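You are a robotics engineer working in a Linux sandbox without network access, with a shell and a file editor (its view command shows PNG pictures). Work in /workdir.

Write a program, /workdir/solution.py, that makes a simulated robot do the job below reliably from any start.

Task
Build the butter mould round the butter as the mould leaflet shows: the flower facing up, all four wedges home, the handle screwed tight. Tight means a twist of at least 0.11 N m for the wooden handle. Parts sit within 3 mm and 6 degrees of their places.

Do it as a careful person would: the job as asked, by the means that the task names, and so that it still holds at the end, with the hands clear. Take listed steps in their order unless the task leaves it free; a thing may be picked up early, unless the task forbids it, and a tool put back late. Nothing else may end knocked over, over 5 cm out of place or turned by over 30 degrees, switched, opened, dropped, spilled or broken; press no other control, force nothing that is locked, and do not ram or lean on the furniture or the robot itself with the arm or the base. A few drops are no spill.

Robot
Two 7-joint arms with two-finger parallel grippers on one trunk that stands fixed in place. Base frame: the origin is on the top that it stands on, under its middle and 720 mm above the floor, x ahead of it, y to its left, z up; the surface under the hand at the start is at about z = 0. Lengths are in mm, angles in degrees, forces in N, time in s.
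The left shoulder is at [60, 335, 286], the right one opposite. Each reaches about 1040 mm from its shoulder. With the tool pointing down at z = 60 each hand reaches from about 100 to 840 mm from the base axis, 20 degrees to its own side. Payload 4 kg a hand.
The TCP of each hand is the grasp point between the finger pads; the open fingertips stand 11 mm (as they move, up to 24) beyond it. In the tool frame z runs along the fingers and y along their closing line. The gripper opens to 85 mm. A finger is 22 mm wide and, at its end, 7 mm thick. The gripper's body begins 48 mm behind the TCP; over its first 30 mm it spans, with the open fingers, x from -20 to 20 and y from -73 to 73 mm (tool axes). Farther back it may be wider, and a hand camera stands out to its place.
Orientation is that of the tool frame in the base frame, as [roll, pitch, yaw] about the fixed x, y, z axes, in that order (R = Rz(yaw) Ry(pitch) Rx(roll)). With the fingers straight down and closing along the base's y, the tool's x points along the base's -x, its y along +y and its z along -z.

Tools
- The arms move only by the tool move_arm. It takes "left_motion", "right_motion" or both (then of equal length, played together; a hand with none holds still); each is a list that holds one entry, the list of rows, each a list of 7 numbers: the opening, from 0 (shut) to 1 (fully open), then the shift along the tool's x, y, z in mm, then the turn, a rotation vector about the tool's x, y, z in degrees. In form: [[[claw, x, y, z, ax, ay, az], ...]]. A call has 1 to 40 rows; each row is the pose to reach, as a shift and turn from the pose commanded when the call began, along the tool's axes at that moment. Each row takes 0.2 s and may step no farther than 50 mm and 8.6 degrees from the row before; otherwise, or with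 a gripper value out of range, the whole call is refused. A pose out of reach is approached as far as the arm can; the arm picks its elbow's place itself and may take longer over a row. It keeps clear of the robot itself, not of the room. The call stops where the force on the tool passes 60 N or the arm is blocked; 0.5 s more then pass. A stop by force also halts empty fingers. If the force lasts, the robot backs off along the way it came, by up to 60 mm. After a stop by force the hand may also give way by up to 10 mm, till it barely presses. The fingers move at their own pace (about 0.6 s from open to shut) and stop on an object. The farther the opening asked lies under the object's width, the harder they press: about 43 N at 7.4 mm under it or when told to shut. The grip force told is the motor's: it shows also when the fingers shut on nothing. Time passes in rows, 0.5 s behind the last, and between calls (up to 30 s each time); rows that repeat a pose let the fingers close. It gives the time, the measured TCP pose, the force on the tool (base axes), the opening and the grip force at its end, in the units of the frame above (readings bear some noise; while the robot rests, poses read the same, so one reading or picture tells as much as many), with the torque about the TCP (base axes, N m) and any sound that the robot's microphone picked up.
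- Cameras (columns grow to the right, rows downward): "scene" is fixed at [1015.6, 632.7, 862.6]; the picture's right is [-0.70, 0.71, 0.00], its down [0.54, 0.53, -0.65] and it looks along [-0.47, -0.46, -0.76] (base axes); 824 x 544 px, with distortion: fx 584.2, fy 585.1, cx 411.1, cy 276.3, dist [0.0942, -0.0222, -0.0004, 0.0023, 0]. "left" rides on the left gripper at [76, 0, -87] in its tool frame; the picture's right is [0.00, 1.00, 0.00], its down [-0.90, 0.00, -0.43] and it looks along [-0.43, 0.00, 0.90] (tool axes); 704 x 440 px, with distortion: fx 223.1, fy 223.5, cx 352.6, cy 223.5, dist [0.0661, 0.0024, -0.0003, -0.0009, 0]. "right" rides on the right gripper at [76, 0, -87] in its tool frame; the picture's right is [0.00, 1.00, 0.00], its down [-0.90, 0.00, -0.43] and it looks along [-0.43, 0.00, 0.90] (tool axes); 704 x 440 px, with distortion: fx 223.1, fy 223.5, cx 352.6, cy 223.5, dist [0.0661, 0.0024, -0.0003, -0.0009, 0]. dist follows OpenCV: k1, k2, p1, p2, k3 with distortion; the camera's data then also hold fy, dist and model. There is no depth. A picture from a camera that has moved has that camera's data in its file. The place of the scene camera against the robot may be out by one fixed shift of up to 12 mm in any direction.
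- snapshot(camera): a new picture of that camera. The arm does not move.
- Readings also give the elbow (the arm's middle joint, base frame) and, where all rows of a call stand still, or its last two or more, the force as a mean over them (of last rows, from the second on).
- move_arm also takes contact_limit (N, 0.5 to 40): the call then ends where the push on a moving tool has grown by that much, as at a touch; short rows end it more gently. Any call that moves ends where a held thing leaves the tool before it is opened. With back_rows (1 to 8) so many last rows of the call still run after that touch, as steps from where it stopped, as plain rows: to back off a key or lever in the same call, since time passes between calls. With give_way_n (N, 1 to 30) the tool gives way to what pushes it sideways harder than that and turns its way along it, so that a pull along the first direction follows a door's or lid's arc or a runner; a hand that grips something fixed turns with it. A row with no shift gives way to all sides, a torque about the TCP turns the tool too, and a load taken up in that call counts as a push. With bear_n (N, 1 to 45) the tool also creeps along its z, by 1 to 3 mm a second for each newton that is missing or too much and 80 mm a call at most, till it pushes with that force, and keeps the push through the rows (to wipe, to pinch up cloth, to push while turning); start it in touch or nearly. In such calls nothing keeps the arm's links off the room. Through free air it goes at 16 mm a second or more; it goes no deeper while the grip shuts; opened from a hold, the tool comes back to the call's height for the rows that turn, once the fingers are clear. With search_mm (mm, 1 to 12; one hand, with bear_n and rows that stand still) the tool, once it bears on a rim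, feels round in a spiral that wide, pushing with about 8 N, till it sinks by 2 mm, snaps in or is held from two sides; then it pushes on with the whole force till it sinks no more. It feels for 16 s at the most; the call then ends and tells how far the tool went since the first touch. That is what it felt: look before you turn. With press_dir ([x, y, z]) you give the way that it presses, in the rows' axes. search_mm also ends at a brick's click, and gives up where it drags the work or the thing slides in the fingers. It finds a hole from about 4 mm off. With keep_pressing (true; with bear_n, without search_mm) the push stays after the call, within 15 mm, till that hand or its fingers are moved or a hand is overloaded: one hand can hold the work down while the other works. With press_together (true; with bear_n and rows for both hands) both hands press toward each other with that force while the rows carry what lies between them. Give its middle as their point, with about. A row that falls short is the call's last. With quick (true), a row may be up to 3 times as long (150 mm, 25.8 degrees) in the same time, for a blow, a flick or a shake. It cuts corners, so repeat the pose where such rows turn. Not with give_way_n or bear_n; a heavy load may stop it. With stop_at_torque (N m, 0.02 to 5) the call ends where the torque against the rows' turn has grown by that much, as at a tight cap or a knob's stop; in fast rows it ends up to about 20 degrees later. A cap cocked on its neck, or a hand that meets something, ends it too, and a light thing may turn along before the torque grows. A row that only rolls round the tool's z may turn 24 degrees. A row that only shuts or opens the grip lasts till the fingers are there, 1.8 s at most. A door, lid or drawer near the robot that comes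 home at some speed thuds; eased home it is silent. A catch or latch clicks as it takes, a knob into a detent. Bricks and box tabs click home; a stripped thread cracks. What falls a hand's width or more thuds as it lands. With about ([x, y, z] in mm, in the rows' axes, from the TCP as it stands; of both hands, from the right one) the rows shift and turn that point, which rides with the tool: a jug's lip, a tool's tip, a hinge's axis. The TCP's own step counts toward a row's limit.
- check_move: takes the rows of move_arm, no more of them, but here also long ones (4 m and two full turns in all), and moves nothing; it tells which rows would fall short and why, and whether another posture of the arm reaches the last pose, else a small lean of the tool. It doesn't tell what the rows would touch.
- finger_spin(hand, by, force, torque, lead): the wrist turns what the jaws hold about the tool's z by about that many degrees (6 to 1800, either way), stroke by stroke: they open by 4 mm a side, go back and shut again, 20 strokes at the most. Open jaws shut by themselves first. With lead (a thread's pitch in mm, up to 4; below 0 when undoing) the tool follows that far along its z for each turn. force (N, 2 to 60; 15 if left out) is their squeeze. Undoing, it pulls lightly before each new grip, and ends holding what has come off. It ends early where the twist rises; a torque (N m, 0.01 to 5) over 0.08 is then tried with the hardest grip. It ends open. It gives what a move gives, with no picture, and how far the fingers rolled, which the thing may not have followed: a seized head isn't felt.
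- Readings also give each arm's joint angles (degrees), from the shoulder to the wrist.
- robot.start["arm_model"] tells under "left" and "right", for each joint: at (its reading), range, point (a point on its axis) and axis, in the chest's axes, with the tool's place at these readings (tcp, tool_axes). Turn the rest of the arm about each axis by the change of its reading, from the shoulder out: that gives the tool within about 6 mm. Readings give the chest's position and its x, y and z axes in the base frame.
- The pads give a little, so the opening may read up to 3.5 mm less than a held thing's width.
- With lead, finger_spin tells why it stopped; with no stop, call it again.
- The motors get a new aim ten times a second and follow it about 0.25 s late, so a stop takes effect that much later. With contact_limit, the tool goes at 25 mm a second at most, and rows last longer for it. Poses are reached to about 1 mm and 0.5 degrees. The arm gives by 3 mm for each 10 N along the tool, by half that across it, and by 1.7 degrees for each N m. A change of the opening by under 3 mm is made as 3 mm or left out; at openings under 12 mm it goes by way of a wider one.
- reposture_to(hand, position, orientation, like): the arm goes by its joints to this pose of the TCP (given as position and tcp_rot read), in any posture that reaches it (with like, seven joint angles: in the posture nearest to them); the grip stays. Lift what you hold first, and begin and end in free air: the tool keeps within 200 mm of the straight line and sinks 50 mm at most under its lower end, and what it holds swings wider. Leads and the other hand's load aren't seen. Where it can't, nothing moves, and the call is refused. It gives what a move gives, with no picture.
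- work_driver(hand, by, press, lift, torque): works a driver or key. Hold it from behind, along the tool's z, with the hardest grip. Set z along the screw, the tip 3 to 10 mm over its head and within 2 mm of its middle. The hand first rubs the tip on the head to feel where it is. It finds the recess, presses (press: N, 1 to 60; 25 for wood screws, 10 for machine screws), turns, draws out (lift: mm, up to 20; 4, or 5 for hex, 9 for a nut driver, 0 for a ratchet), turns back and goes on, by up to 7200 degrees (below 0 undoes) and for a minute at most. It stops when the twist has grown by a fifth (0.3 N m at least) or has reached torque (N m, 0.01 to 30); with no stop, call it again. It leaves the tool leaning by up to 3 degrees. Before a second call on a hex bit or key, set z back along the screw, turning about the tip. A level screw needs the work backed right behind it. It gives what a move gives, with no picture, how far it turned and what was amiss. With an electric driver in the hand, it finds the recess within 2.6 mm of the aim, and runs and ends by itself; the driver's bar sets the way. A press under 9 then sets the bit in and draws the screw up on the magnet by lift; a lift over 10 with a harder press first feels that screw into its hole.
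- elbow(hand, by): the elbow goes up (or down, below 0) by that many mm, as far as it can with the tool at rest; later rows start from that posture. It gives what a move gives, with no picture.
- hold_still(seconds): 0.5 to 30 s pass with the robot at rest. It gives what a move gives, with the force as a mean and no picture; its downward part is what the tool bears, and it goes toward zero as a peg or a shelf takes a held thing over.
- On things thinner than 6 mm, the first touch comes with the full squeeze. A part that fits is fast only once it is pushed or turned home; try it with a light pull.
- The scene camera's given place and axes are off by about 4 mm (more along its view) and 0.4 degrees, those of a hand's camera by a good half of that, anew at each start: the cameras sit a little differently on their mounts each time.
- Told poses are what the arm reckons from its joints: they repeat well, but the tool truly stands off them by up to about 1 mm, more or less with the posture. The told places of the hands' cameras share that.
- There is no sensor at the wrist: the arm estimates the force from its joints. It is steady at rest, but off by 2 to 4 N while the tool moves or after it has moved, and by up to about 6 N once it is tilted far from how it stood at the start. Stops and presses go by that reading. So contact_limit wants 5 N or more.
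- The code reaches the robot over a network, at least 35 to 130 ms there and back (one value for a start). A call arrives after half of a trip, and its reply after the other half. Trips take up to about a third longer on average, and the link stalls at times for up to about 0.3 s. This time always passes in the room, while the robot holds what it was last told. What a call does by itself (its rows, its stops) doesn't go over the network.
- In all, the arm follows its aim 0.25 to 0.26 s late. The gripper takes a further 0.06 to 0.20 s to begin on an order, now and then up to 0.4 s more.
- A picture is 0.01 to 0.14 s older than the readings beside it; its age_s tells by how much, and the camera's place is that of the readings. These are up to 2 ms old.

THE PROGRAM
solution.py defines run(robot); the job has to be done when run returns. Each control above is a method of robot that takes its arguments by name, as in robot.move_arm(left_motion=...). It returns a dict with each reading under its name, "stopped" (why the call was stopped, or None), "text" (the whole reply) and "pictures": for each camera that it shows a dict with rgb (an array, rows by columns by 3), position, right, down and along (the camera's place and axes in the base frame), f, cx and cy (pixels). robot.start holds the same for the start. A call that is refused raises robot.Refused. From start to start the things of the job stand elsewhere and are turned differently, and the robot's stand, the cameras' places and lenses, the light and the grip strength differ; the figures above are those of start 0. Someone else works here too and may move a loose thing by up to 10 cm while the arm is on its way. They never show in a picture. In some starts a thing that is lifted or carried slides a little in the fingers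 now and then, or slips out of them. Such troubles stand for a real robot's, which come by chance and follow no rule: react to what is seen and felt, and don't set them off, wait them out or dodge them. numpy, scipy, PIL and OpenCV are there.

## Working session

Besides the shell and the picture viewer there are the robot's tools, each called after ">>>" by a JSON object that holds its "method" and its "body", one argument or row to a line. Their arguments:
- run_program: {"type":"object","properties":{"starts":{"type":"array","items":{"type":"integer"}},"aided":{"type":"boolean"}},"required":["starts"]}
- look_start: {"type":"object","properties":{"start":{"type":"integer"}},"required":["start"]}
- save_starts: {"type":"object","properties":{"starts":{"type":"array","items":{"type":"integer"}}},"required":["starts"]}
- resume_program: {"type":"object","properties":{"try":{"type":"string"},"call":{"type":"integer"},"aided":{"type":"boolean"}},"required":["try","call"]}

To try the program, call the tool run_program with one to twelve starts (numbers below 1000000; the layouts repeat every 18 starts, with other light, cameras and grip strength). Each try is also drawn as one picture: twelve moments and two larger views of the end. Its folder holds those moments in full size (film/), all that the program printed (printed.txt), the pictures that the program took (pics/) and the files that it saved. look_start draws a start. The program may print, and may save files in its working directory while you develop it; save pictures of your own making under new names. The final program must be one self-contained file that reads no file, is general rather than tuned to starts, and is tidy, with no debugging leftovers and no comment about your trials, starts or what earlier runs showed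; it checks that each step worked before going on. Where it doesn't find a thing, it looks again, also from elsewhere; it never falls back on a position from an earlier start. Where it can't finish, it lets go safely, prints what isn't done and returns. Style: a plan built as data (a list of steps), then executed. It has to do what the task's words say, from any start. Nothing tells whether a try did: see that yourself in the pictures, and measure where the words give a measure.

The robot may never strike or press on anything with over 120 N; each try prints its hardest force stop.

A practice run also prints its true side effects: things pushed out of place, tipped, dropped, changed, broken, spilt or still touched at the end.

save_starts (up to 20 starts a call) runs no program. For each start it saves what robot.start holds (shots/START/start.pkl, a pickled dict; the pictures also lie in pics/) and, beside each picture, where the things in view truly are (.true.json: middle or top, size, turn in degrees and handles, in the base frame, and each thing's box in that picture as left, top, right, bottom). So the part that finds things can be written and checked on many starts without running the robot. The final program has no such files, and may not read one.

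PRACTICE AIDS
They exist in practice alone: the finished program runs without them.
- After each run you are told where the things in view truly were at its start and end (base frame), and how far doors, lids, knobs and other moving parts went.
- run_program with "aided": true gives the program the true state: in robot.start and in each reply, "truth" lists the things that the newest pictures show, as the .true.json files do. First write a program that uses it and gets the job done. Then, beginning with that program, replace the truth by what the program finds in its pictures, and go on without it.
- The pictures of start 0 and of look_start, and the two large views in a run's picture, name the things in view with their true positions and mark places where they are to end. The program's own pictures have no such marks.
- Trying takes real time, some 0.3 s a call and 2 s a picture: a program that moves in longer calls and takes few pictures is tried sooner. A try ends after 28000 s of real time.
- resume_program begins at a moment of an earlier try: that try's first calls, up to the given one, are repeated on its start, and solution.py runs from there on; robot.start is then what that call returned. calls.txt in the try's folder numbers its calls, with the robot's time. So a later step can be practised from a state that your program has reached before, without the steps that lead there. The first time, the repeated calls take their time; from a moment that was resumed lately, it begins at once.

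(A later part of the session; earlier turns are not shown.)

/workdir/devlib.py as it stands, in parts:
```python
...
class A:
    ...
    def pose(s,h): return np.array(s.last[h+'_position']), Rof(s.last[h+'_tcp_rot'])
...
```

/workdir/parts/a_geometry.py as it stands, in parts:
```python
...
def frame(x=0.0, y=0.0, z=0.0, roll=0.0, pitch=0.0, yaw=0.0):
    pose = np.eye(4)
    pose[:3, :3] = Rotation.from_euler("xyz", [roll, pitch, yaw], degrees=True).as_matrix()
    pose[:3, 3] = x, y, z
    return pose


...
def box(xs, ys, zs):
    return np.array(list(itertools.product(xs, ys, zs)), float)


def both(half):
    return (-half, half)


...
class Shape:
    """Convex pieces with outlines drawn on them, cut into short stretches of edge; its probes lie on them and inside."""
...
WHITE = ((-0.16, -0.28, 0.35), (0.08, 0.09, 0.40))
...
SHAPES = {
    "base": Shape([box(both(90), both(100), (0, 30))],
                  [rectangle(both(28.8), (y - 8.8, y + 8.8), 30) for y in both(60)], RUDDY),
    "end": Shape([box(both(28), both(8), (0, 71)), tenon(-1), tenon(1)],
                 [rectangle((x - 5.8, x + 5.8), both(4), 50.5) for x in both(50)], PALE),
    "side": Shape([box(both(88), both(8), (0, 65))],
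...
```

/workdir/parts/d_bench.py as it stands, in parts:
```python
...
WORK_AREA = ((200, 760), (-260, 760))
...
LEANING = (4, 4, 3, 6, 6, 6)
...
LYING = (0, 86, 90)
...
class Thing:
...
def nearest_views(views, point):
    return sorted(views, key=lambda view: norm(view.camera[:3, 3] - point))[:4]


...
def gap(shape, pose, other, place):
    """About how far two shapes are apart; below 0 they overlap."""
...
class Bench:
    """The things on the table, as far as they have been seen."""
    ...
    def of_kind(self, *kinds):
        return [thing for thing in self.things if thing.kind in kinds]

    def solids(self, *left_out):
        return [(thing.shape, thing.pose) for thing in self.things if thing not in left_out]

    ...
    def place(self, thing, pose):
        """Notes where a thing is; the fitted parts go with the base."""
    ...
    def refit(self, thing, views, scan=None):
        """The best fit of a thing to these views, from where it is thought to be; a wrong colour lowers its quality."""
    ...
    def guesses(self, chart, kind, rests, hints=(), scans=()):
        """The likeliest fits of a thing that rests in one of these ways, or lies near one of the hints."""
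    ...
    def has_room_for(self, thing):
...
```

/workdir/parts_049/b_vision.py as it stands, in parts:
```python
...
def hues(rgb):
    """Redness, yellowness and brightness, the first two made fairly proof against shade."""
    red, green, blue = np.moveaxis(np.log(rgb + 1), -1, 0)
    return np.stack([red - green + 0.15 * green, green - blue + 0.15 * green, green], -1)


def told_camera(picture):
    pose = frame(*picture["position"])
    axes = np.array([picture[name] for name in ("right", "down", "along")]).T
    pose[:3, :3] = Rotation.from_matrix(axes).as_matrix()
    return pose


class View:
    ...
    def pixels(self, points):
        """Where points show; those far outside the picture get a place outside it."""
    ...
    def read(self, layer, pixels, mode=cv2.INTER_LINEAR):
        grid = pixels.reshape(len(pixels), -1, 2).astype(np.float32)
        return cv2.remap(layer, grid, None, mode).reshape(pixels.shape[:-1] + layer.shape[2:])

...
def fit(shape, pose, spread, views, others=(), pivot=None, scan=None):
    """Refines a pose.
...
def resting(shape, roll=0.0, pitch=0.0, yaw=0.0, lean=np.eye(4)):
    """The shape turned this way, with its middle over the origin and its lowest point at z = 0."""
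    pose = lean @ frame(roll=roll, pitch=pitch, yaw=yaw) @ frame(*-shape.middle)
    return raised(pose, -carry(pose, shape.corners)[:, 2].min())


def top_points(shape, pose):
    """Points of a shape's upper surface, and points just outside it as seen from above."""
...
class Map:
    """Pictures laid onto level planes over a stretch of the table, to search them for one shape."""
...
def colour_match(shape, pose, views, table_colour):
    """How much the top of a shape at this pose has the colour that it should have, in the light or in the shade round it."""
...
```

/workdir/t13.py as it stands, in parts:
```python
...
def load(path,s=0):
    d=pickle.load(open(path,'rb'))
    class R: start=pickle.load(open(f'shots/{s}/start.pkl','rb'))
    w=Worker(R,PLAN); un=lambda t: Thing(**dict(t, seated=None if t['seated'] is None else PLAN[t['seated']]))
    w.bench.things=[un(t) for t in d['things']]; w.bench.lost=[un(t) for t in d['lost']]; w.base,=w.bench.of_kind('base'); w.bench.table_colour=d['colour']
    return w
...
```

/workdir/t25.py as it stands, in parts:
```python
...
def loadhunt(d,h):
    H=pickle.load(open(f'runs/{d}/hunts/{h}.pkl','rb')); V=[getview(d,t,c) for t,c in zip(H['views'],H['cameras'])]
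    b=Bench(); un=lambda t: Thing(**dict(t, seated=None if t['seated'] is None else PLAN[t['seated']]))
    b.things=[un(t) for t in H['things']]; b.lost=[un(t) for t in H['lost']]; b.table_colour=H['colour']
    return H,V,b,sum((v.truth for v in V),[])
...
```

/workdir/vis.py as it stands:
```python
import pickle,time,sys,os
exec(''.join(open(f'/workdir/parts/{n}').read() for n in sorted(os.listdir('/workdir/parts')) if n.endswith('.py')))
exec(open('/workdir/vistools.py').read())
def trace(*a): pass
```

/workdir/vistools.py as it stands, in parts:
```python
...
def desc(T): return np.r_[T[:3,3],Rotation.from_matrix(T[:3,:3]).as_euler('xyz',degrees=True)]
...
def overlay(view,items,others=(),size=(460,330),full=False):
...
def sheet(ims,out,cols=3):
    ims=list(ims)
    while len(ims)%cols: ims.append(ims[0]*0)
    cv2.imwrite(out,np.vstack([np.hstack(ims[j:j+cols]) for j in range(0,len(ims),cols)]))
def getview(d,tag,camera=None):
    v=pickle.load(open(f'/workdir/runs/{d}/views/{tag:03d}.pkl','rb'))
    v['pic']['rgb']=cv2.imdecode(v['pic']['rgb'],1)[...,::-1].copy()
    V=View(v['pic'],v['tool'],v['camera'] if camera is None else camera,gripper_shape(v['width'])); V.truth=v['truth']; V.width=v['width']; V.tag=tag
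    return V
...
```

>>> {"method": "run_program", "body": {
  "starts": [220,221,225,226,227,228,229,230],
  "aided": true
}}

```text
start 220: the program ran to its end; ended at 1178 s after 358 calls; force stops 0; side effects: none; picture: runs/054_start220/film.png
truly, at the start (base frame, mm): mould end middle [490.0, -57.0, 46.0], turned -178.0 degrees; mould side middle [610.0, -53.0, 43.0], turned 92.0 degrees; mould end middle [430.0, -58.0, 46.0], turned -178.0 degrees; mould side middle [550.0, -55.0, 43.0], turned 92.0 degrees; locking wedge middle [618.0, 389.0, 47.0], turned 90.0 degrees; locking wedge middle [618.0, 435.0, 47.0], turned 90.0 degrees; locking wedge middle [618.0, 481.0, 47.0], turned 90.0 degrees; locking wedge middle [618.0, 527.0, 47.0], turned 90.0 degrees; flower plate middle [415.0, 536.0, 18.0], turned 89.0 degrees; cold butter block middle [521.0, 458.0, 29.0], turned 180.0 degrees; mould lid middle [521.0, 543.0, 32.0], turned 180.0 degrees; wooden handle middle [522.0, 607.0, 17.0], turned -79.0 degrees; butter board middle [513.0, 458.0, 21.0], turned 90.0 degrees; mould base middle [500.0, 200.0, 15.0], turned 90.0 degrees; mould wall board middle [525.0, -56.0, 5.0], turned 92.0 degrees; mould leaflet middle [263.0, 223.0, 133.0], turned 96.0 degrees
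truly, at the end (base frame, mm): mould end middle [500.0, 260.0, 60.0], turned -90.0 degrees; mould side middle [610.0, -53.0, 43.0], turned 92.0 degrees; mould end middle [500.0, 140.0, 60.0], turned -90.0 degrees; mould side middle [374.0, 216.0, 8.0], turned 92.0 degrees; locking wedge middle [618.0, 389.0, 47.0], turned 90.0 degrees; locking wedge middle [618.0, 435.0, 47.0], turned 90.0 degrees; locking wedge middle [618.0, 481.0, 47.0], turned 90.0 degrees; locking wedge middle [618.0, 527.0, 47.0], turned 90.0 degrees; flower plate middle [500.0, 201.0, 38.0], turned -90.0 degrees; cold butter block middle [501.0, 200.0, 65.0], turned 90.0 degrees; mould lid middle [521.0, 543.0, 32.0], turned 180.0 degrees; wooden handle middle [522.0, 607.0, 17.0], turned -79.0 degrees; mould leaflet middle [240.0, 222.0, 133.0], turned 93.0 degrees; mould base middle [500.0, 200.0, 15.0], turned 90.0 degrees; butter board middle [513.0, 458.0, 21.0], turned 90.0 degrees; mould wall board middle [525.0, -56.0, 5.0], turned 92.0 degrees
drops [1, 4, 7]
Setback: the end has slipped.
Setback: the side has slipped.
Setback: the fingers missed the side.
cpu 1333 calls 358

start 221: the program ran to its end; ended at 1277 s after 457 calls; force stops 0; side effects: none; picture: runs/054_start221/film.png
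truly, at the start (base frame, mm): mould end middle [474.0, -78.0, 46.0], turned -172.0 degrees; mould side middle [593.0, -61.0, 43.0], turned 98.0 degrees; mould end middle [415.0, -86.0, 46.0], turned -172.0 degrees; mould side middle [534.0, -69.0, 43.0], turned 98.0 degrees; locking wedge middle [622.0, 396.0, 47.0], turned 88.0 degrees; locking wedge middle [623.0, 442.0, 47.0], turned 88.0 degrees; locking wedge middle [625.0, 488.0, 47.0], turned 88.0 degrees; locking wedge middle [626.0, 534.0, 47.0], turned 88.0 degrees; flower plate middle [647.0, 300.0, 14.0], turned -104.0 degrees; cold butter block middle [527.0, 468.0, 29.0], turned 178.0 degrees; mould lid middle [530.0, 553.0, 32.0], turned 178.0 degrees; wooden handle middle [668.0, 434.0, 17.0], turned 40.0 degrees; mould wall board middle [509.0, -73.0, 5.0], turned 98.0 degrees; mould leaflet middle [254.0, 232.0, 133.0], turned 90.0 degrees; butter board middle [519.0, 469.0, 21.0], turned 88.0 degrees; mould base middle [500.0, 200.0, 15.0], turned 90.0 degrees
truly, at the end (base frame, mm): mould end middle [500.0, 260.0, 60.0], turned -90.0 degrees; mould side middle [610.0, 94.0, 29.0], turned 57.0 degrees; mould end middle [500.0, 140.0, 60.0], turned -89.0 degrees; mould side middle [463.0, 199.0, 63.0], turned 90.0 degrees; locking wedge middle [622.0, 396.0, 47.0], turned 88.0 degrees; locking wedge middle [623.0, 442.0, 47.0], turned 88.0 degrees; locking wedge middle [625.0, 488.0, 47.0], turned 88.0 degrees; locking wedge middle [626.0, 534.0, 47.0], turned 88.0 degrees; flower plate middle [499.0, 200.0, 38.0], turned 90.0 degrees; cold butter block middle [499.0, 199.0, 65.0], turned 90.0 degrees; mould lid middle [530.0, 553.0, 32.0], turned 178.0 degrees; wooden handle middle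 [668.0, 434.0, 17.0], turned 40.0 degrees; mould base middle [500.0, 200.0, 15.0], turned 90.0 degrees; mould wall board middle [509.0, -73.0, 5.0], turned 98.0 degrees; mould leaflet middle [254.0, 232.0, 133.0], turned 90.0 degrees; butter board middle [519.0, 469.0, 21.0], turned 88.0 degrees
drops [5, 6, 8]
Setback: the end has slipped.
Setback: the side has slipped.
Setback: the side has slipped.
Setback: the side has slipped.
Setback: the side is not where it was.
cpu 976 calls 457

start 225: the program ran to its end; ended at 1269 s after 597 calls; force stops 0; side effects: none; picture: runs/054_start225/film.png
truly, at the start (base frame, mm): mould end middle [484.0, -70.0, 46.0], turned -166.0 degrees; mould side middle [601.0, -41.0, 43.0], turned 104.0 degrees; mould end middle [426.0, -84.0, 46.0], turned -166.0 degrees; mould side middle [542.0, -55.0, 43.0], turned 104.0 degrees; locking wedge middle [622.0, 409.0, 47.0], turned 94.0 degrees; locking wedge middle [619.0, 454.0, 47.0], turned 94.0 degrees; locking wedge middle [616.0, 500.0, 47.0], turned 94.0 degrees; locking wedge middle [613.0, 546.0, 47.0], turned 94.0 degrees; flower plate middle [527.0, 386.0, 18.0], turned -176.0 degrees; cold butter block middle [521.0, 471.0, 29.0], turned -176.0 degrees; mould lid middle [515.0, 555.0, 32.0], turned -176.0 degrees; wooden handle middle [287.0, 588.0, 17.0], turned 135.0 degrees; mould wall board middle [518.0, -61.0, 5.0], turned 104.0 degrees; butter board middle [513.0, 470.0, 21.0], turned 94.0 degrees; mould leaflet middle [255.0, 223.0, 133.0], turned 90.0 degrees; mould base middle [500.0, 200.0, 15.0], turned 90.0 degrees
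truly, at the end (base frame, mm): mould end middle [501.0, 260.0, 60.0], turned -90.0 degrees; mould side middle [536.0, 200.0, 63.0], turned 90.0 degrees; mould end middle [500.0, 140.0, 60.0], turned -90.0 degrees; mould side middle [464.0, 201.0, 63.0], turned 90.0 degrees; locking wedge middle [551.0, 259.0, 80.0], turned 90.0 degrees; locking wedge middle [551.0, 139.0, 80.0], turned 90.0 degrees; locking wedge middle [450.0, 260.0, 80.0], turned 90.0 degrees; locking wedge middle [449.0, 140.0, 80.0], turned -90.0 degrees; mould lid middle [500.0, 200.0, 105.0], turned 89.0 degrees; wooden handle middle [500.0, 200.0, 140.0], turned 59.0 degrees; butter board middle [513.0, 470.0, 21.0], turned 94.0 degrees; mould leaflet middle [255.0, 223.0, 133.0], turned 89.0 degrees; mould base middle [500.0, 200.0, 15.0], turned 90.0 degrees
drops [7, 8, 9]
Setback: the wedge has slipped.
Setback: the wedge has slipped.
Setback: the wedge has slipped.
Setback: the wedge is not where it was.
Setback: the lid has slipped.
The mould is built.
cpu 309 calls 597

start 226: the program ran to its end; ended at 916 s after 469 calls; force stops 0; side effects: none; picture: runs/054_start226/film.png
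truly, at the start (base frame, mm): mould end middle [474.0, -64.0, 46.0], turned -174.0 degrees; mould side middle [593.0, -52.0, 43.0], turned 96.0 degrees; mould end middle [414.0, -70.0, 46.0], turned -174.0 degrees; mould side middle [533.0, -58.0, 43.0], turned 96.0 degrees; locking wedge middle [610.0, 409.0, 47.0], turned 95.0 degrees; locking wedge middle [606.0, 455.0, 47.0], turned 95.0 degrees; locking wedge middle [602.0, 501.0, 47.0], turned 95.0 degrees; locking wedge middle [597.0, 547.0, 47.0], turned 95.0 degrees; flower plate middle [664.0, 183.0, 8.0], turned 31.0 degrees; cold butter block middle [507.0, 469.0, 29.0], turned -175.0 degrees; mould lid middle [499.0, 554.0, 32.0], turned -175.0 degrees; wooden handle middle [288.0, 627.0, 17.0], turned -59.0 degrees; butter board middle [499.0, 469.0, 21.0], turned 95.0 degrees; mould leaflet middle [246.0, 214.0, 133.0], turned 89.0 degrees; mould base middle [500.0, 200.0, 15.0], turned 90.0 degrees; mould wall board middle [508.0, -61.0, 5.0], turned 96.0 degrees
truly, at the end (base frame, mm): mould end middle [501.0, 260.0, 60.0], turned -90.0 degrees; mould side middle [536.0, 200.0, 63.0], turned 90.0 degrees; mould end middle [500.0, 140.0, 60.0], turned -90.0 degrees; mould side middle [464.0, 201.0, 63.0], turned 90.0 degrees; locking wedge middle [551.0, 259.0, 80.0], turned 90.0 degrees; locking wedge middle [550.0, 140.0, 80.0], turned 90.0 degrees; locking wedge middle [450.0, 260.0, 80.0], turned 90.0 degrees; locking wedge middle [449.0, 141.0, 80.0], turned 90.0 degrees; mould lid middle [500.0, 200.0, 105.0], turned 89.0 degrees; wooden handle middle [500.0, 200.0, 140.0], turned 82.0 degrees; butter board middle [499.0, 468.0, 21.0], turned 95.0 degrees; mould base middle [500.0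, 200.0, 15.0], turned 90.0 degrees; mould leaflet middle [246.0, 214.0, 133.0], turned 89.0 degrees
drops [0, 7, 11]
Setback: the end has slipped.
Setback: the butter has slipped.
Setback: the wedge has slipped.
Setback: the handle has slipped.
The mould is built.
cpu 125 calls 469

start 227: the program ran to its end; ended at 1489 s after 665 calls; force stops 0; side effects: none; picture: runs/054_start227/film.png
truly, at the start (base frame, mm): mould end middle [484.0, -54.0, 46.0], turned 168.0 degrees; mould side middle [601.0, -80.0, 43.0], turned 78.0 degrees; mould end middle [425.0, -41.0, 46.0], turned 168.0 degrees; mould side middle [542.0, -67.0, 43.0], turned 78.0 degrees; locking wedge middle [605.0, 399.0, 47.0], turned 91.0 degrees; locking wedge middle [605.0, 445.0, 47.0], turned 91.0 degrees; locking wedge middle [604.0, 491.0, 47.0], turned 91.0 degrees; locking wedge middle [603.0, 537.0, 47.0], turned 91.0 degrees; flower plate middle [672.0, 229.0, 8.0], turned -134.0 degrees; cold butter block middle [507.0, 466.0, 29.0], turned -179.0 degrees; mould lid middle [506.0, 551.0, 32.0], turned -179.0 degrees; wooden handle middle [689.0, 378.0, 17.0], turned 61.0 degrees; mould leaflet middle [245.0, 224.0, 133.0], turned 89.0 degrees; mould wall board middle [518.0, -62.0, 5.0], turned 78.0 degrees; butter board middle [499.0, 466.0, 21.0], turned 91.0 degrees; mould base middle [500.0, 200.0, 15.0], turned 90.0 degrees
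truly, at the end (base frame, mm): mould end middle [500.0, 139.0, 60.0], turned -90.0 degrees; mould side middle [536.0, 199.0, 63.0], turned 90.0 degrees; mould end middle [501.0, 260.0, 60.0], turned -90.0 degrees; mould side middle [464.0, 200.0, 63.0], turned 90.0 degrees; locking wedge middle [551.0, 259.0, 80.0], turned 89.0 degrees; locking wedge middle [550.0, 138.0, 80.0], turned 89.0 degrees; locking wedge middle [450.0, 260.0, 80.0], turned 90.0 degrees; locking wedge middle [449.0, 139.0, 80.0], turned -90.0 degrees; mould lid middle [500.0, 198.0, 105.0], turned 89.0 degrees; wooden handle middle [500.0, 198.0, 140.0], turned 17.0 degrees; butter board middle [499.0, 467.0, 21.0], turned 91.0 degrees; mould base middle [500.0, 200.0, 15.0], turned 90.0 degrees; mould leaflet middle [245.0, 224.0, 133.0], turned 89.0 degrees
drops [7, 9, 11]
Setback: the wedge has slipped.
Setback: the wedge has slipped.
Setback: the wedge has slipped.
Setback: the wedge has slipped.
Setback: the fingers did not get to the wedge.
Setback: the fingers did not get to the wedge.
Setback: the handle has slipped.
Setback: the handle has slipped.
The mould is built.
cpu 547 calls 665

start 228: the program ran to its end; ended at 1069 s after 511 calls; force stops 0; side effects: none; picture: runs/054_start228/film.png
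truly, at the start (base frame, mm): mould end middle [487.0, -44.0, 46.0], turned 174.0 degrees; mould side middle [606.0, -56.0, 43.0], turned 84.0 degrees; mould end middle [427.0, -38.0, 46.0], turned 174.0 degrees; mould side middle [546.0, -50.0, 43.0], turned 84.0 degrees; locking wedge middle [615.0, 396.0, 47.0], turned 90.0 degrees; locking wedge middle [615.0, 442.0, 47.0], turned 90.0 degrees; locking wedge middle [615.0, 488.0, 47.0], turned 90.0 degrees; locking wedge middle [615.0, 534.0, 47.0], turned 90.0 degrees; flower plate middle [576.0, 683.0, 8.0], turned -121.0 degrees; cold butter block middle [518.0, 465.0, 29.0], turned 180.0 degrees; mould lid middle [518.0, 550.0, 32.0], turned 180.0 degrees; wooden handle middle [328.0, 483.0, 17.0], turned 56.0 degrees; mould leaflet middle [249.0, 239.0, 133.0], turned 94.0 degrees; mould base middle [500.0, 200.0, 15.0], turned 90.0 degrees; butter board middle [510.0, 465.0, 21.0], turned 90.0 degrees; mould wall board middle [521.0, -48.0, 5.0], turned 84.0 degrees
truly, at the end (base frame, mm): mould end middle [500.0, 260.0, 60.0], turned -90.0 degrees; mould side middle [536.0, 200.0, 63.0], turned 90.0 degrees; mould end middle [499.0, 140.0, 60.0], turned -90.0 degrees; mould side middle [463.0, 201.0, 63.0], turned 90.0 degrees; locking wedge middle [551.0, 260.0, 80.0], turned 90.0 degrees; locking wedge middle [550.0, 140.0, 80.0], turned 90.0 degrees; locking wedge middle [449.0, 261.0, 80.0], turned 90.0 degrees; locking wedge middle [448.0, 141.0, 80.0], turned -90.0 degrees; mould lid middle [500.0, 200.0, 105.0], turned 89.0 degrees; wooden handle middle [500.0, 200.0, 140.0], turned -65.0 degrees; butter board middle [510.0, 465.0, 21.0], turned 90.0 degrees; mould leaflet middle [249.0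, 239.0, 133.0], turned 94.0 degrees; mould base middle [500.0, 200.0, 15.0], turned 90.0 degrees
drops [9, 10, 11]
Setback: the wedge has slipped.
Setback: the wedge has slipped.
Setback: the lid has slipped.
Setback: the handle has slipped.
The mould is built.
cpu 327 calls 511

start 229: the program ran to its end; ended at 1899 s after 743 calls; force stops 0; side effects: none; picture: runs/054_start229/film.png
truly, at the start (base frame, mm): mould end middle [474.0, -59.0, 46.0], turned -180.0 degrees; mould side middle [594.0, -58.0, 43.0], turned 90.0 degrees; mould end middle [414.0, -60.0, 46.0], turned -180.0 degrees; mould side middle [534.0, -59.0, 43.0], turned 90.0 degrees; locking wedge middle [615.0, 396.0, 47.0], turned 90.0 degrees; locking wedge middle [615.0, 442.0, 47.0], turned 90.0 degrees; locking wedge middle [615.0, 488.0, 47.0], turned 90.0 degrees; locking wedge middle [615.0, 534.0, 47.0], turned 90.0 degrees; flower plate middle [518.0, 380.0, 18.0], turned 180.0 degrees; cold butter block middle [518.0, 465.0, 29.0], turned 180.0 degrees; mould lid middle [518.0, 550.0, 32.0], turned 180.0 degrees; wooden handle middle [349.0, 436.0, 17.0], turned 92.0 degrees; butter board middle [510.0, 465.0, 21.0], turned 90.0 degrees; mould leaflet middle [253.0, 215.0, 133.0], turned 87.0 degrees; mould wall board middle [509.0, -59.0, 5.0], turned 90.0 degrees; mould base middle [500.0, 200.0, 15.0], turned 90.0 degrees
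truly, at the end (base frame, mm): mould end middle [500.0, 259.0, 60.0], turned -90.0 degrees; mould side middle [537.0, 198.0, 63.0], turned 90.0 degrees; mould end middle [501.0, 139.0, 60.0], turned -90.0 degrees; mould side middle [464.0, 199.0, 63.0], turned 90.0 degrees; locking wedge middle [551.0, 259.0, 80.0], turned 89.0 degrees; locking wedge middle [552.0, 139.0, 80.0], turned 90.0 degrees; locking wedge middle [450.0, 259.0, 80.0], turned 90.0 degrees; locking wedge middle [451.0, 139.0, 80.0], turned 90.0 degrees; mould lid middle [501.0, 199.0, 105.0], turned 90.0 degrees; wooden handle middle [349.0, 436.0, 17.0], turned 92.0 degrees; butter board middle [510.0, 465.0, 21.0], turned 90.0 degrees; mould leaflet middle [253.0, 215.0, 133.0], turned 87.0 degrees; mould base middle [500.0, 200.0, 15.0], turned 90.0 degrees
drops [7, 9, 11]
Setback: the butter has slipped.
Setback: the side has slipped.
Setback: the wedge has slipped.
Setback: the wedge has slipped.
Setback: the wedge is not where it was.
Setback: the wedge is not where it was.
Setback: the handle has not been found.
Setback: the handle has not been found.
Setback: the handle has not been found.
Setback: the handle has not been found.
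Setback: the handle has not been found.
Setback: the handle has not been found.
Setback: the handle has not been found.
Setback: the handle has not been found.
Setback: the handle has not been found.
cpu 2076 calls 743

start 230: the program ran to its end; ended at 1534 s after 723 calls; force stops 0; side effects: none; picture: runs/054_start230/film.png
truly, at the start (base frame, mm): mould end middle [474.0, -62.0, 46.0], turned 174.0 degrees; mould side middle [594.0, -74.0, 43.0], turned 84.0 degrees; mould end middle [415.0, -56.0, 46.0], turned 174.0 degrees; mould side middle [534.0, -68.0, 43.0], turned 84.0 degrees; locking wedge middle [615.0, 396.0, 47.0], turned 90.0 degrees; locking wedge middle [615.0, 442.0, 47.0], turned 90.0 degrees; locking wedge middle [615.0, 488.0, 47.0], turned 90.0 degrees; locking wedge middle [615.0, 534.0, 47.0], turned 90.0 degrees; flower plate middle [665.0, 243.0, 8.0], turned -85.0 degrees; cold butter block middle [518.0, 465.0, 29.0], turned 180.0 degrees; mould lid middle [518.0, 550.0, 32.0], turned 180.0 degrees; wooden handle middle [504.0, 659.0, 17.0], turned 95.0 degrees; mould wall board middle [509.0, -65.0, 5.0], turned 84.0 degrees; butter board middle [510.0, 465.0, 21.0], turned 90.0 degrees; mould leaflet middle [252.0, 237.0, 133.0], turned 89.0 degrees; mould base middle [500.0, 200.0, 15.0], turned 90.0 degrees
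truly, at the end (base frame, mm): mould end middle [501.0, 260.0, 60.0], turned -91.0 degrees; mould side middle [537.0, 199.0, 63.0], turned -90.0 degrees; mould end middle [500.0, 140.0, 60.0], turned -90.0 degrees; mould side middle [464.0, 201.0, 63.0], turned 90.0 degrees; locking wedge middle [552.0, 259.0, 80.0], turned 90.0 degrees; locking wedge middle [551.0, 140.0, 80.0], turned 90.0 degrees; locking wedge middle [450.0, 260.0, 80.0], turned 90.0 degrees; locking wedge middle [449.0, 140.0, 80.0], turned 90.0 degrees; flower plate middle [500.0, 200.0, 38.0], turned -90.0 degrees; mould lid middle [501.0, 200.0, 105.0], turned 89.0 degrees; wooden handle middle [501.0, 200.0, 140.0], turned -33.0 degrees; butter board middle [510.0, 465.0, 21.0], turned 90.0 degrees; mould leaflet middle [249.0, 236.0, 133.0], turned 90.0 degrees; mould base middle [500.0, 200.0, 15.0], turned 90.0 degrees
drops [1, 8, 9]
Setback: the end has slipped.
Setback: the side has slipped.
Setback: the side is not where it was.
Setback: the wedge has slipped.
Setback: the wedge has slipped.
The mould is built.
cpu 290 calls 723
```

```bash
cd /workdir; python3 ev.py 054_start220 054_start221 054_start229 | grep -E "#####|!" | cut -c1-1500; grep -E "found: handle|review: handle|suspect: handle|=== step|hunted" runs/054_start229/log.txt | cut -c1-190 | head -50
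```

```text
##### 054_start220
[1 right end @47] g !end has slipped@59 <end 430 -59 11 0 0 -88 e0.4 q.81> @78 g 
[4 near side @152] g !side has slipped@164 ?side e0.7 q.50 LOST  ['side'] <side 402 197 7 50 0 -88 e0.6 q.83> @190 DRAG LOST  ['side'] <side 348 195 43 124 0 92 e0.5 q.85> DRAG LOST  ['side'] <side 402 198 7 63 0 -87 e0.8 q.88> DRAG <side 342 195 32 112 0 93 e0.7 q.85> DRAG <side 340 195 26 106 0 93 e0.5 q.87> DRAG ?side e37.2 q.51 LOST  ['side'] ?side e37.5 q.53 ?side e33.4 q.40 <side 403 236 12 86 1 -87 e37.5 q.55> g-1.50 !fingers missed side@313 <side 340 214 8 90 0 93 e18.9 q.65> @333 DRAG <side 341 234 8 90 0 92 e19.1 q.66> g-1.50 
##### 054_start221
[0 left end @0] g !end has slipped@39 <end 473 -79 11 0 0 -82 e1.0 q.68> @58 g 
[4 near side @138] g !side has slipped@148 <side 534 -69 10 0 0 -81 e0.5 q.72> @167 g 
[5 far side @197] g !side has slipped@209 <side 600 -34 18 90 0 -82 e0.7 q.68> @228 g g g !side has slipped@276 <side 585 112 43 116 5 56 e1.2 q.77> @295 DRAG <side 586 112 43 116 5 56 e1.0 q.84> DRAG <side 586 112 42 116 5 56 e0.9 q.82> DRAG <side 634 77 14 65 -5 -124 e0.9 q.79> DRAG <side 634 77 14 65 -5 -123 e0.8 q.83> DRAG LOST  ['side'] LOST  ['side'] !side is not where it was@386 LOST  ['side'] LOST  ['side'] @399 LOST  ['side'] <side 634 77 15 65 -5 -123 e0.6 q.82> DRAG <side 634 77 15 65 -5 -123 e0.6 q.77> 
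##### 054_start229
[3 butter @115] g !butter has slipped@133 <butter 512 393 10 0 0 -21 e0.5 q.81> LOST  ['handle'] @151 g 
[4 near side @183] g !side has slipped@193 <side 535 -60 10 0 0 -89 e0.7 q.86> LOST  ['handle'] @212 g 
[7 far right wedge @291] g !wedge has slipped@303 <wedge 615 442 12 0 0 -177 e0.3 q.78> LOST  ['handle'] LOST  ['handle'] @321 g 
[9 near right wedge @357] g !wedge has slipped@369 ?wedge e3.1 q.52 LOST  ['handle', 'wedge'] <wedge 526 332 5 -82 -70 83 e2.3 q.65> LOST  ['handle'] @394 g g !wedge is not where it was@406 <wedge 526 332 6 -83 -66 84 e2.2 q.61> LOST  ['handle'] @425 g g !wedge is not where it was@450 <wedge 450 454 18 90 0 107 e0.5 q.69> LOST  ['handle'] ?handle e7.5 q.40 LOST  ['handle'] @477 g g 
[11 handle @536] LOST  ['handle'] LOST  ['handle'] !handle has not been found@570 LOST  ['handle'] LOST  ['handle'] @583 LOST  ['handle'] LOST  ['handle'] !handle has not been found@617 LOST  ['handle'] LOST  ['handle'] @629 LOST  ['handle'] !handle has not been found@647 LOST  ['handle'] LOST  ['handle'] @660 !handle has not been found@661 LOST  ['handle'] ?handle e14.3 q.41 LOST  ['handle'] @680 !handle has not been found@681 LOST  ['handle'] LOST  ['handle'] @694 !handle has not been found@695 LOST  ['handle'] LOST  ['handle'] @708 !handle has not been found@709 LOST  ['handle'] LOST  ['handle'] @722 !handle has not been found@723 LOST  ['handle'] ?handle e13.2 q.41 LOST  ['handle'] @742 !handle has not been found@743 
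=== step 0 left end (resume at call 0) cpu 0
  suspect: handle[ 387.1   442.47   33.03 -115.6    85.87   62.98] terr=20.7 q=0.41 l=48 n=255 [ 385.54  442.14   40.06 -127.72   86.14   52.51]  fit#1
  suspect: handle[ 391.13  444.76   39.71 -124.     85.21   52.92] terr=28.8 q=0.25 l=31 n=228 [387.16 441.75  47.17 -78.87  86.76  94.25]  fit#2
  hunted#46 30s, lost: ['handle']
=== step 1 right end (resume at call 79) cpu 83
=== step 2 flower plate (resume at call 97) cpu 85
=== step 3 butter (resume at call 115) cpu 87
  hunted#144 14s, lost: ['handle']
=== step 3 butter (resume at call 151) cpu 103
=== step 4 near side (resume at call 183) cpu 105
  hunted#205 18s, lost: ['handle']
=== step 4 near side (resume at call 212) cpu 124
=== step 5 far side (resume at call 244) cpu 126
=== step 6 far left wedge (resume at call 273) cpu 128
=== step 7 far right wedge (resume at call 291) cpu 130
  hunted#314 33s, lost: ['handle']
  hunted#320 91s, lost: ['handle']
=== step 7 far right wedge (resume at call 321) cpu 255
=== step 8 near left wedge (resume at call 339) cpu 256
=== step 9 near right wedge (resume at call 357) cpu 257
  hunted#380 20s, lost: ['handle', 'wedge']
  hunted#386 22s, lost: ['handle']
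=== step 9 near right wedge (resume at call 394) cpu 301
  hunted#418 22s, lost: ['handle']
=== step 9 near right wedge (resume at call 425) cpu 347
  hunted#462 33s, lost: ['handle']
  suspect: handle[328.9  441.08  16.21 -92.29  53.71 -93.23] terr=7.5 q=0.40 l=35 n=156 [326.29 439.52  17.4  -99.91  52.67 -96.94]  fit#124
  hunted#469 88s, lost: ['handle']
=== step 9 near right wedge (resume at call 477) cpu 481
=== step 10 lid (resume at call 517) cpu 484
=== step 11 handle (resume at call 536) cpu 487
  hunted#553 26s, lost: ['handle']
  hunted#569 24s, lost: ['handle']
  hunted#582 5s, lost: ['handle']
  hunted#582 76s, lost: ['handle']
=== step 11 handle (resume at call 583) cpu 640
  hunted#600 243s, lost: ['handle']
  hunted#616 241s, lost: ['handle']
  hunted#628 5s, lost: ['handle']
  hunted#628 89s, lost: ['handle']
=== step 11 handle (resume at call 629) cpu 1241
  hunted#646 270s, lost: ['handle']
  hunted#659 6s, lost: ['handle']
  hunted#659 88s, lost: ['handle']
=== step 11 handle (resume at call 660) cpu 1619
  hunted#673 6s, lost: ['handle']
  suspect: handle[331.53 438.67  15.68  33.21  46.3   38.68] terr=14.3 q=0.41 l=35 n=221 [327.62 437.67   7.65  39.24  50.26  42.53]  fit#149
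  hunted#673 90s, lost: ['handle']
=== step 11 handle (resume at call 680) cpu 1715
  hunted#693 6s, lost: ['handle']
```

```bash
cd /workdir; cat > t50.py <<'E'
from t25 import *
H,V,b,truth=loadhunt('054_start229','46_1'); S=SHAPES['handle']
print([t for t in truth if t['name']==NAME['handle']][0]); print(b.table_colour)
W=nearest_views(V,np.array([349,436,17.]))
R=[b.refit(Thing('handle',frame(349,436,yaw=y)@resting(S,*LYING)),W,(6,6,0,0,0,8)) for y in range(0,360,30)]
for r in sorted(R,key=lambda r:-r.quality)[:3]: print(round(r.quality,2),r.count,desc(r.pose),colour_match(S,r.pose,W,b.table_colour),fit(S,r.pose,LEANING,W).quality)
r=max(R,key=lambda r:fit(S,r.pose,LEANING,W).quality)
print(desc(r.pose),fit(S,r.pose,LEANING,W).quality,colour_match(S,r.pose,W,b.table_colour))
top,out=top_points(S,r.pose)
for v in W: print(np.median(hues(v.read(v.image,v.pixels(top)))-b.table_colour,0),np.median(hues(v.read(v.image,v.pixels(out)))-b.table_colour,0))
sheet([overlay(v,[],b.solids(),(440,275),full=True) for v in W[:3]]+[overlay(v,[(S,r.pose)],b.solids(),(440,275)) for v in W[:3]],'v/h.png',3)
E
python3 t50.py
```

```text
{'name': 'wooden handle', 'centre': [349.0, 436.0, 17.0], 'size': [36.0, 36.0, 52.0], 'yaw': 92.0, 'tilt': 86, 'foot_top_z': [-6.0, 41.0]}
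[1.08 1.2  4.83]
0.74 157 [375.84 436.57  15.19 -30.35  86.38 151.83] 0.5501836228842729 0.7078103182808756
0.48 141 [ 324.98  434.14   18.01  178.59   82.01 -176.61] 0.5676893846492352 0.4894228659716674
0.48 122 [ 371.55  417.14   17.94 -142.03   88.46    8.66] 0.4253401311872567 0.45915320914083324
[375.84 436.57  15.19 -30.35  86.38 151.83] 0.7078103182808756 0.5501836228842729
[ 0.12  0.16 -0.17] [-0.04 -0.06 -1.03]
[0.13 0.15 0.  ] [-0.04 -0.05 -0.62]
[-1.08 -1.2  -4.83] [-1.08 -1.2  -4.83]
[-0.17 -0.15 -1.23] [-0.27 -0.39 -1.24]
```

View /workdir/v/h.png

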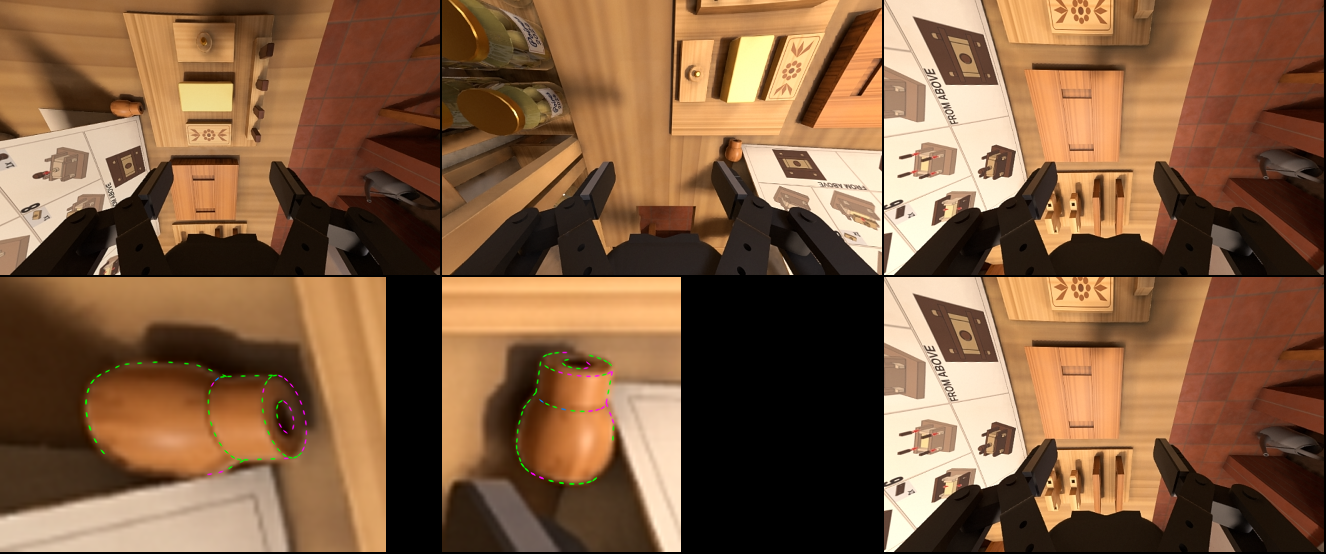

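```bash
cd /workdir; cat > t51.py <<'E'
from t25 import *
H,V,b,truth=loadhunt('054_start229','46_1'); S=SHAPES['handle']
T=Thing('handle',frame(375.84,436.57,15.19,-30.35,86.38,151.83))
print(b.has_room_for(T),[(o.kind,round(gap(S,T.pose,o.shape,o.pose),1)) for o in b.things if gap(S,T.pose,o.shape,o.pose)<15])
L=b.of_kind('leaflet')[0]; print(desc(L.pose),[t for t in truth if 'leaflet' in t['name']][0])
E
python3 t51.py; grep -h "found: leaflet" runs/05[134]*/log.txt | cut -c1-120;  grep -h "review: leaflet" runs/054_start229/log.txt | cut -c1-160 | head -3
```

```text
False [('leaflet', np.float64(-10.6)), ('rack', np.float64(9.7))]
[249.6  223.8    0.    -0.    -0.    -3.35] {'name': 'mould leaflet', 'centre': [253.0, 215.0, 133.0], 'size': [420.0, 193.0, 265.0], 'yaw': 87.0, 'tilt': 0, 'foot_top_z': [0.0, 265.0]}
  found: leaflet[243.93 215.4   -0.    -0.     0.    -0.49] terr=21.9 q=0.78 l=85 n=125 [243.93 215.4   -0.    -0.     0
  found: leaflet[245.91 238.35   0.    -0.     0.     3.5 ] terr=20.9 q=0.76 l=84 n=149 [245.91 238.35   0.    -0.     0
  found: leaflet[249.6  211.97   0.    -0.    -0.    -3.52] terr=21.0 q=0.75 l=52 n=96 [249.6  211.97   0.    -0.    -0.
  found: leaflet[249.11 238.51   0.    -0.     0.    -0.81] terr=21.1 q=0.65 l=78 n=137 [249.11 238.51   0.    -0.     0
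  found: leaflet[243.85 212.82   0.    -0.    -0.     0.02] terr=21.9 q=0.59 l=53 n=108 [243.85 212.82   0.    -0.    -0
  found: leaflet[242.96 237.55   0.    -0.     0.     1.66] terr=22.0 q=0.75 l=53 n=138 [242.96 237.55   0.    -0.     0
  found: leaflet[260.32 225.5    0.    -0.    -0.    -1.45] terr=21.3 q=0.76 l=81 n=130 [260.32 225.5    0.    -0.    -0
  found: leaflet[250.07 208.62   0.     0.     0.     2.05] terr=19.1 q=0.85 l=80 n=126 [250.07 208.62   0.     0.     0
  found: leaflet[258.74 222.73   0.     0.    -0.     6.08] terr=19.7 q=0.89 l=82 n=143 [258.74 222.73   0.     0.    -0
  found: leaflet[249.94 230.75   0.     0.    -0.    -0.46] terr=20.0 q=0.69 l=56 n=129 [249.94 230.75   0.     0.    -0
  found: leaflet[256.1  227.59   0.    -0.    -0.     5.89] terr=19.1 q=0.90 l=86 n=141 [256.1  227.59   0.    -0.    -0
  found: leaflet[237.31 217.23   0.    -0.    -0.    -0.68] terr=19.4 q=0.83 l=73 n=120 [237.31 217.23   0.    -0.    -0
  found: leaflet[241.3  215.1    0.     0.    -0.    -0.51] terr=19.3 q=0.78 l=65 n=126 [241.3  215.1    0.     0.    -0
  found: leaflet[250.39 222.4    0.     0.    -0.    -0.45] terr=19.4 q=0.75 l=62 n=125 [250.39 222.4    0.     0.    -0
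  found: leaflet[258.97 222.83   0.     0.    -0.     6.09] terr=20.0 q=0.85 l=81 n=144 [258.97 222.83   0.     0.    -0
  found: leaflet[250.58 231.03   0.    -0.    -0.    -0.5 ] terr=20.6 q=0.71 l=68 n=129 [250.58 231.03   0.    -0.    -0
  found: leaflet[250.36 222.5    0.     0.    -0.    -0.44] terr=19.4 q=0.73 l=58 n=123 [250.36 222.5    0.     0.    -0
  found: leaflet[242.17 214.01   0.    -0.    -0.    -1.31] terr=20.2 q=0.71 l=73 n=97 [242.17 214.01   0.    -0.    -0.
  found: leaflet[241.12 223.16   0.    -0.    -0.    -0.6 ] terr=20.2 q=0.74 l=81 n=127 [241.12 223.16   0.    -0.    -0
  found: leaflet[245.79 239.2    0.     0.     0.     3.63] terr=20.8 q=0.74 l=81 n=136 [245.79 239.2    0.     0.     0
  found: leaflet[249.6  223.8    0.    -0.    -0.    -3.35] terr=21.8 q=0.83 l=69 n=102 [249.6  223.8    0.    -0.    -0
  found: leaflet[249.92 237.36   0.    -0.    -0.    -0.84] terr=21.9 q=0.66 l=75 n=135 [249.92 237.36   0.    -0.    -0
```

```bash
cd /workdir; cat > t52.py <<'E'
from t25 import *
H,V,b,truth=loadhunt('054_start229','46_1'); S=SHAPES['leaflet']; L=b.of_kind('leaflet')[0]
V=[getview('054_start229',t) for t in sorted(int(f[:-4]) for f in os.listdir('runs/054_start229/views'))[:8]]
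st=pickle.load(open('runs/054_start229/state79.pkl','rb'))
for v in V: v.camera=told_camera(v.picture)@st['err']
W=nearest_views(V,L.middle); print([v.tag for v in V],[v.tag for v in W])
for dy in (0,-4,-9,-12):
    r=b.refit(Thing('leaflet',L.pose@frame(y=dy)),W); r2=b.refit(Thing('leaflet',L.pose@frame(y=dy)),V); print(round(r.quality,2),r.count,desc(r.pose),'all',round(r2.quality,2),r2.count,desc(r2.pose))
sheet([overlay(v,[(S,L.pose)],b.solids(L),(640,400),full=True) for v in W],'v/h.png',2)
E
python3 t52.py
```

```text
[6, 8, 10, 12, 14, 16, 18, 20] [10, 12, 8, 16]
0.84 104 [249.68 223.79   0.    -0.    -0.    -3.33] all 0.6 259 [249.65 223.8    0.    -0.    -0.    -3.35]
0.77 117 [249.58 222.11   0.    -0.    -0.    -3.34] all 0.54 274 [249.57 222.32   0.    -0.    -0.    -3.35]
0.86 114 [249.09 213.68   0.    -0.    -0.    -3.31] all 0.61 269 [249.09 213.63   0.    -0.    -0.    -3.37]
0.86 114 [249.08 213.68   0.    -0.    -0.    -3.31] all 0.61 269 [249.08 213.62   0.    -0.    -0.    -3.37]
```

View /workdir/v/h.png

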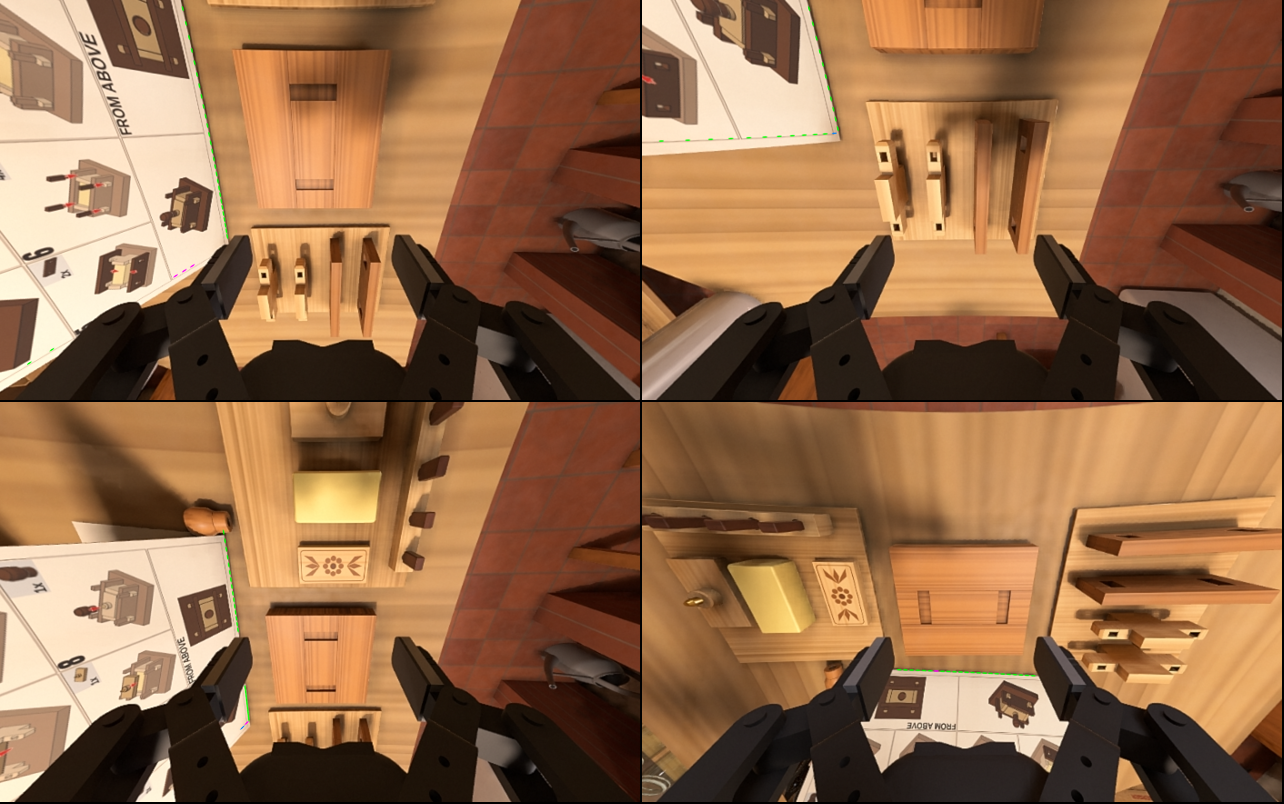

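```bash
cd /workdir; cat > t53.py <<'E'
from vis import *
import glob
def face(y,s): return (97-146*s,y,265*s)
body=[np.vstack([box((92, 97), both(210), (0,)), box((-49,), both(210), (265,))])]
def model(ys,lo=.025): return Shape(body,[np.array([face(-y,lo),face(y,lo),face(y,.97),face(-y,.97)]) for y in ys],WHITE,12.0)
def model2(ys): return Shape(body,[np.array([face(s*y,.03),face(s*y,.97)]) for y in ys for s in (-1,1)],WHITE,12.0)
M=dict(old=SHAPES['leaflet'],border=model([200]),lines=model2([200,66.7]))
D=[d.split('/')[1] for d in sorted(glob.glob('runs/0[45]*')) if glob.glob(d+'/state*.pkl') and os.path.exists(d+'/views/006.pkl')][int(sys.argv[1])::2]
for d in D:
    S=sorted(glob.glob(f'runs/{d}/state*.pkl'),key=lambda f:int(f.split('state')[1][:-4])); st=pickle.load(open(S[0],'rb'))
    tags=sorted(int(os.path.basename(f)[:-4]) for f in glob.glob(f'runs/{d}/views/*.pkl'))
    V=[getview(d,t) for t in tags[:8]+tags[11:12]]; truth=[t for v in V for t in v.truth if 'leaflet' in t['name']]
    if not truth: continue
    for v in V: v.camera=told_camera(v.picture)@st['err']
    row=[]
    for name,S in M.items():
        SHAPES['leaflet']=S; b=Bench(); b.table_colour=st['colour']; b.place(b.lost[0],next(t['pose'] for t in st['things'] if t['kind']=='base'))
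        R=b.guesses(Map(S,V,WORK_AREA,b.table_colour),'leaflet',[resting(S)]); r=max((r for _,r in R),key=lambda r:r.count*(r.quality-.3))
        row.append(f"{name} q{r.quality:.2f} dx{r.pose[0,3]-truth[0]['centre'][0]:.0f} dy{r.pose[1,3]-truth[0]['centre'][1]:+.1f}")
    print(d,*row,flush=True)
E
(timeout 560 python3 t53.py 0 > r.txt 2>&1 &) ; timeout 560 python3 t53.py 1 > s.txt 2>&1; sleep 5; cat r.txt s.txt | sort | cut -c5-
```

```text
start24 old q0.90 dx-4 dy+0.3 border q0.59 dx3 dy+1.0 lines q0.59 dx-4 dy+0.3
start25 old q0.71 dx-4 dy+0.6 border q0.61 dx-3 dy+0.5 lines q0.53 dx-4 dy+0.7
start26 old q0.82 dx-5 dy-0.8 border q0.56 dx3 dy-0.2 lines q0.62 dx-5 dy-1.1
start27 old q0.80 dx-3 dy-0.3 border q0.60 dx4 dy+0.1 lines q0.58 dx-3 dy-0.3
start28 old q0.65 dx-4 dy+0.6 border q0.45 dx3 dy+1.6 lines q0.51 dx-4 dy+0.8
start29 old q0.81 dx-4 dy-1.8 border q0.60 dx-3 dy-2.4 lines q0.56 dx-4 dy-1.8
start30 old q0.73 dx-4 dy-2.1 border q0.58 dx2 dy-1.3 lines q0.59 dx-4 dy-2.1
start31 old q0.77 dx-4 dy-1.8 border q0.57 dx3 dy-0.9 lines q0.55 dx-4 dy-1.6
start32 old q0.68 dx-3 dy+0.2 border q0.50 dx5 dy+0.4 lines q0.49 dx-2 dy+0.1
start33 old q0.72 dx-3 dy-0.5 border q0.57 dx-2 dy-0.5 lines q0.57 dx-3 dy-0.3
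start36 old q0.73 dx-3 dy-0.8 border q0.51 dx4 dy+0.4 lines q0.51 dx-3 dy-0.4
start37 old q0.66 dx-4 dy+0.4 border q0.54 dx3 dy+1.0 lines q0.48 dx-4 dy+0.4
start206 old q0.78 dx-2 dy+0.4 border q0.75 dx-2 dy+0.4 lines q0.68 dx-2 dy+0.4
start210 old q0.76 dx-3 dy-0.7 border q0.62 dx-2 dy-1.1 lines q0.59 dx-3 dy-0.7
start211 old q0.75 dx-3 dy-3.0 border q0.51 dx4 dy-1.9 lines q0.46 dx-8 dy-68.1
start212 old q0.65 dx-3 dy+1.5 border q0.48 dx-2 dy+1.3 lines q0.44 dx-3 dy+1.3
start216 old q0.58 dx-2 dy-1.2 border q0.53 dx5 dy-0.2 lines q0.40 dx-4 dy-67.0
start217 old q0.74 dx-2 dy+0.6 border q0.52 dx-2 dy+0.9 lines q0.52 dx-2 dy+0.9
start218 old q0.76 dx-3 dy+1.5 border q0.60 dx-2 dy+1.3 lines q0.58 dx-3 dy+1.6
start219 old q0.85 dx-5 dy-0.4 border q0.58 dx-1 dy-0.1 lines q0.61 dx-5 dy-0.3
start220 old q0.89 dx-4 dy-0.3 border q0.60 dx3 dy+0.5 lines q0.64 dx-4 dy-0.3
start221 old q0.69 dx-4 dy-1.3 border q0.54 dx4 dy-1.0 lines q0.50 dx-4 dy-1.4
start222 old q0.90 dx-5 dy-0.4 border q0.64 dx-3 dy-0.7 lines q0.65 dx-5 dy-0.4
start223 old q0.83 dx-5 dy-1.8 border q0.56 dx3 dy-1.2 lines q0.63 dx-5 dy-1.8
start224 old q0.78 dx-5 dy+0.1 border q0.59 dx3 dy+0.9 lines q0.59 dx-5 dy+0.1
start225 old q0.75 dx-5 dy-0.6 border q0.53 dx3 dy-0.1 lines q0.48 dx-5 dy-1.0
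start220 old q0.85 dx-4 dy-0.2 border q0.61 dx3 dy+0.6 lines q0.62 dx-4 dy-0.2
start221 old q0.71 dx-3 dy-1.0 border q0.58 dx4 dy-0.7 lines q0.51 dx-3 dy-1.0
start225 old q0.73 dx-5 dy-0.5 border q0.53 dx3 dy+0.0 lines q0.47 dx-5 dy-0.9
start226 old q0.71 dx-4 dy+0.0 border q0.47 dx4 dy+1.1 lines q0.45 dx-4 dy+0.1
start227 old q0.74 dx-4 dy-0.8 border q0.60 dx-3 dy-1.1 lines q0.57 dx-4 dy-0.8
start228 old q0.74 dx-3 dy+0.2 border q0.55 dx-2 dy-0.9 lines q0.52 dx-3 dy-1.6
start229 old q0.83 dx-3 dy+8.8 border q0.54 dx-1 dy-1.2 lines q0.59 dx-4 dy-1.3
start230 old q0.66 dx-2 dy+0.4 border q0.51 dx-1 dy-0.2 lines q0.50 dx-2 dy+0.3
```

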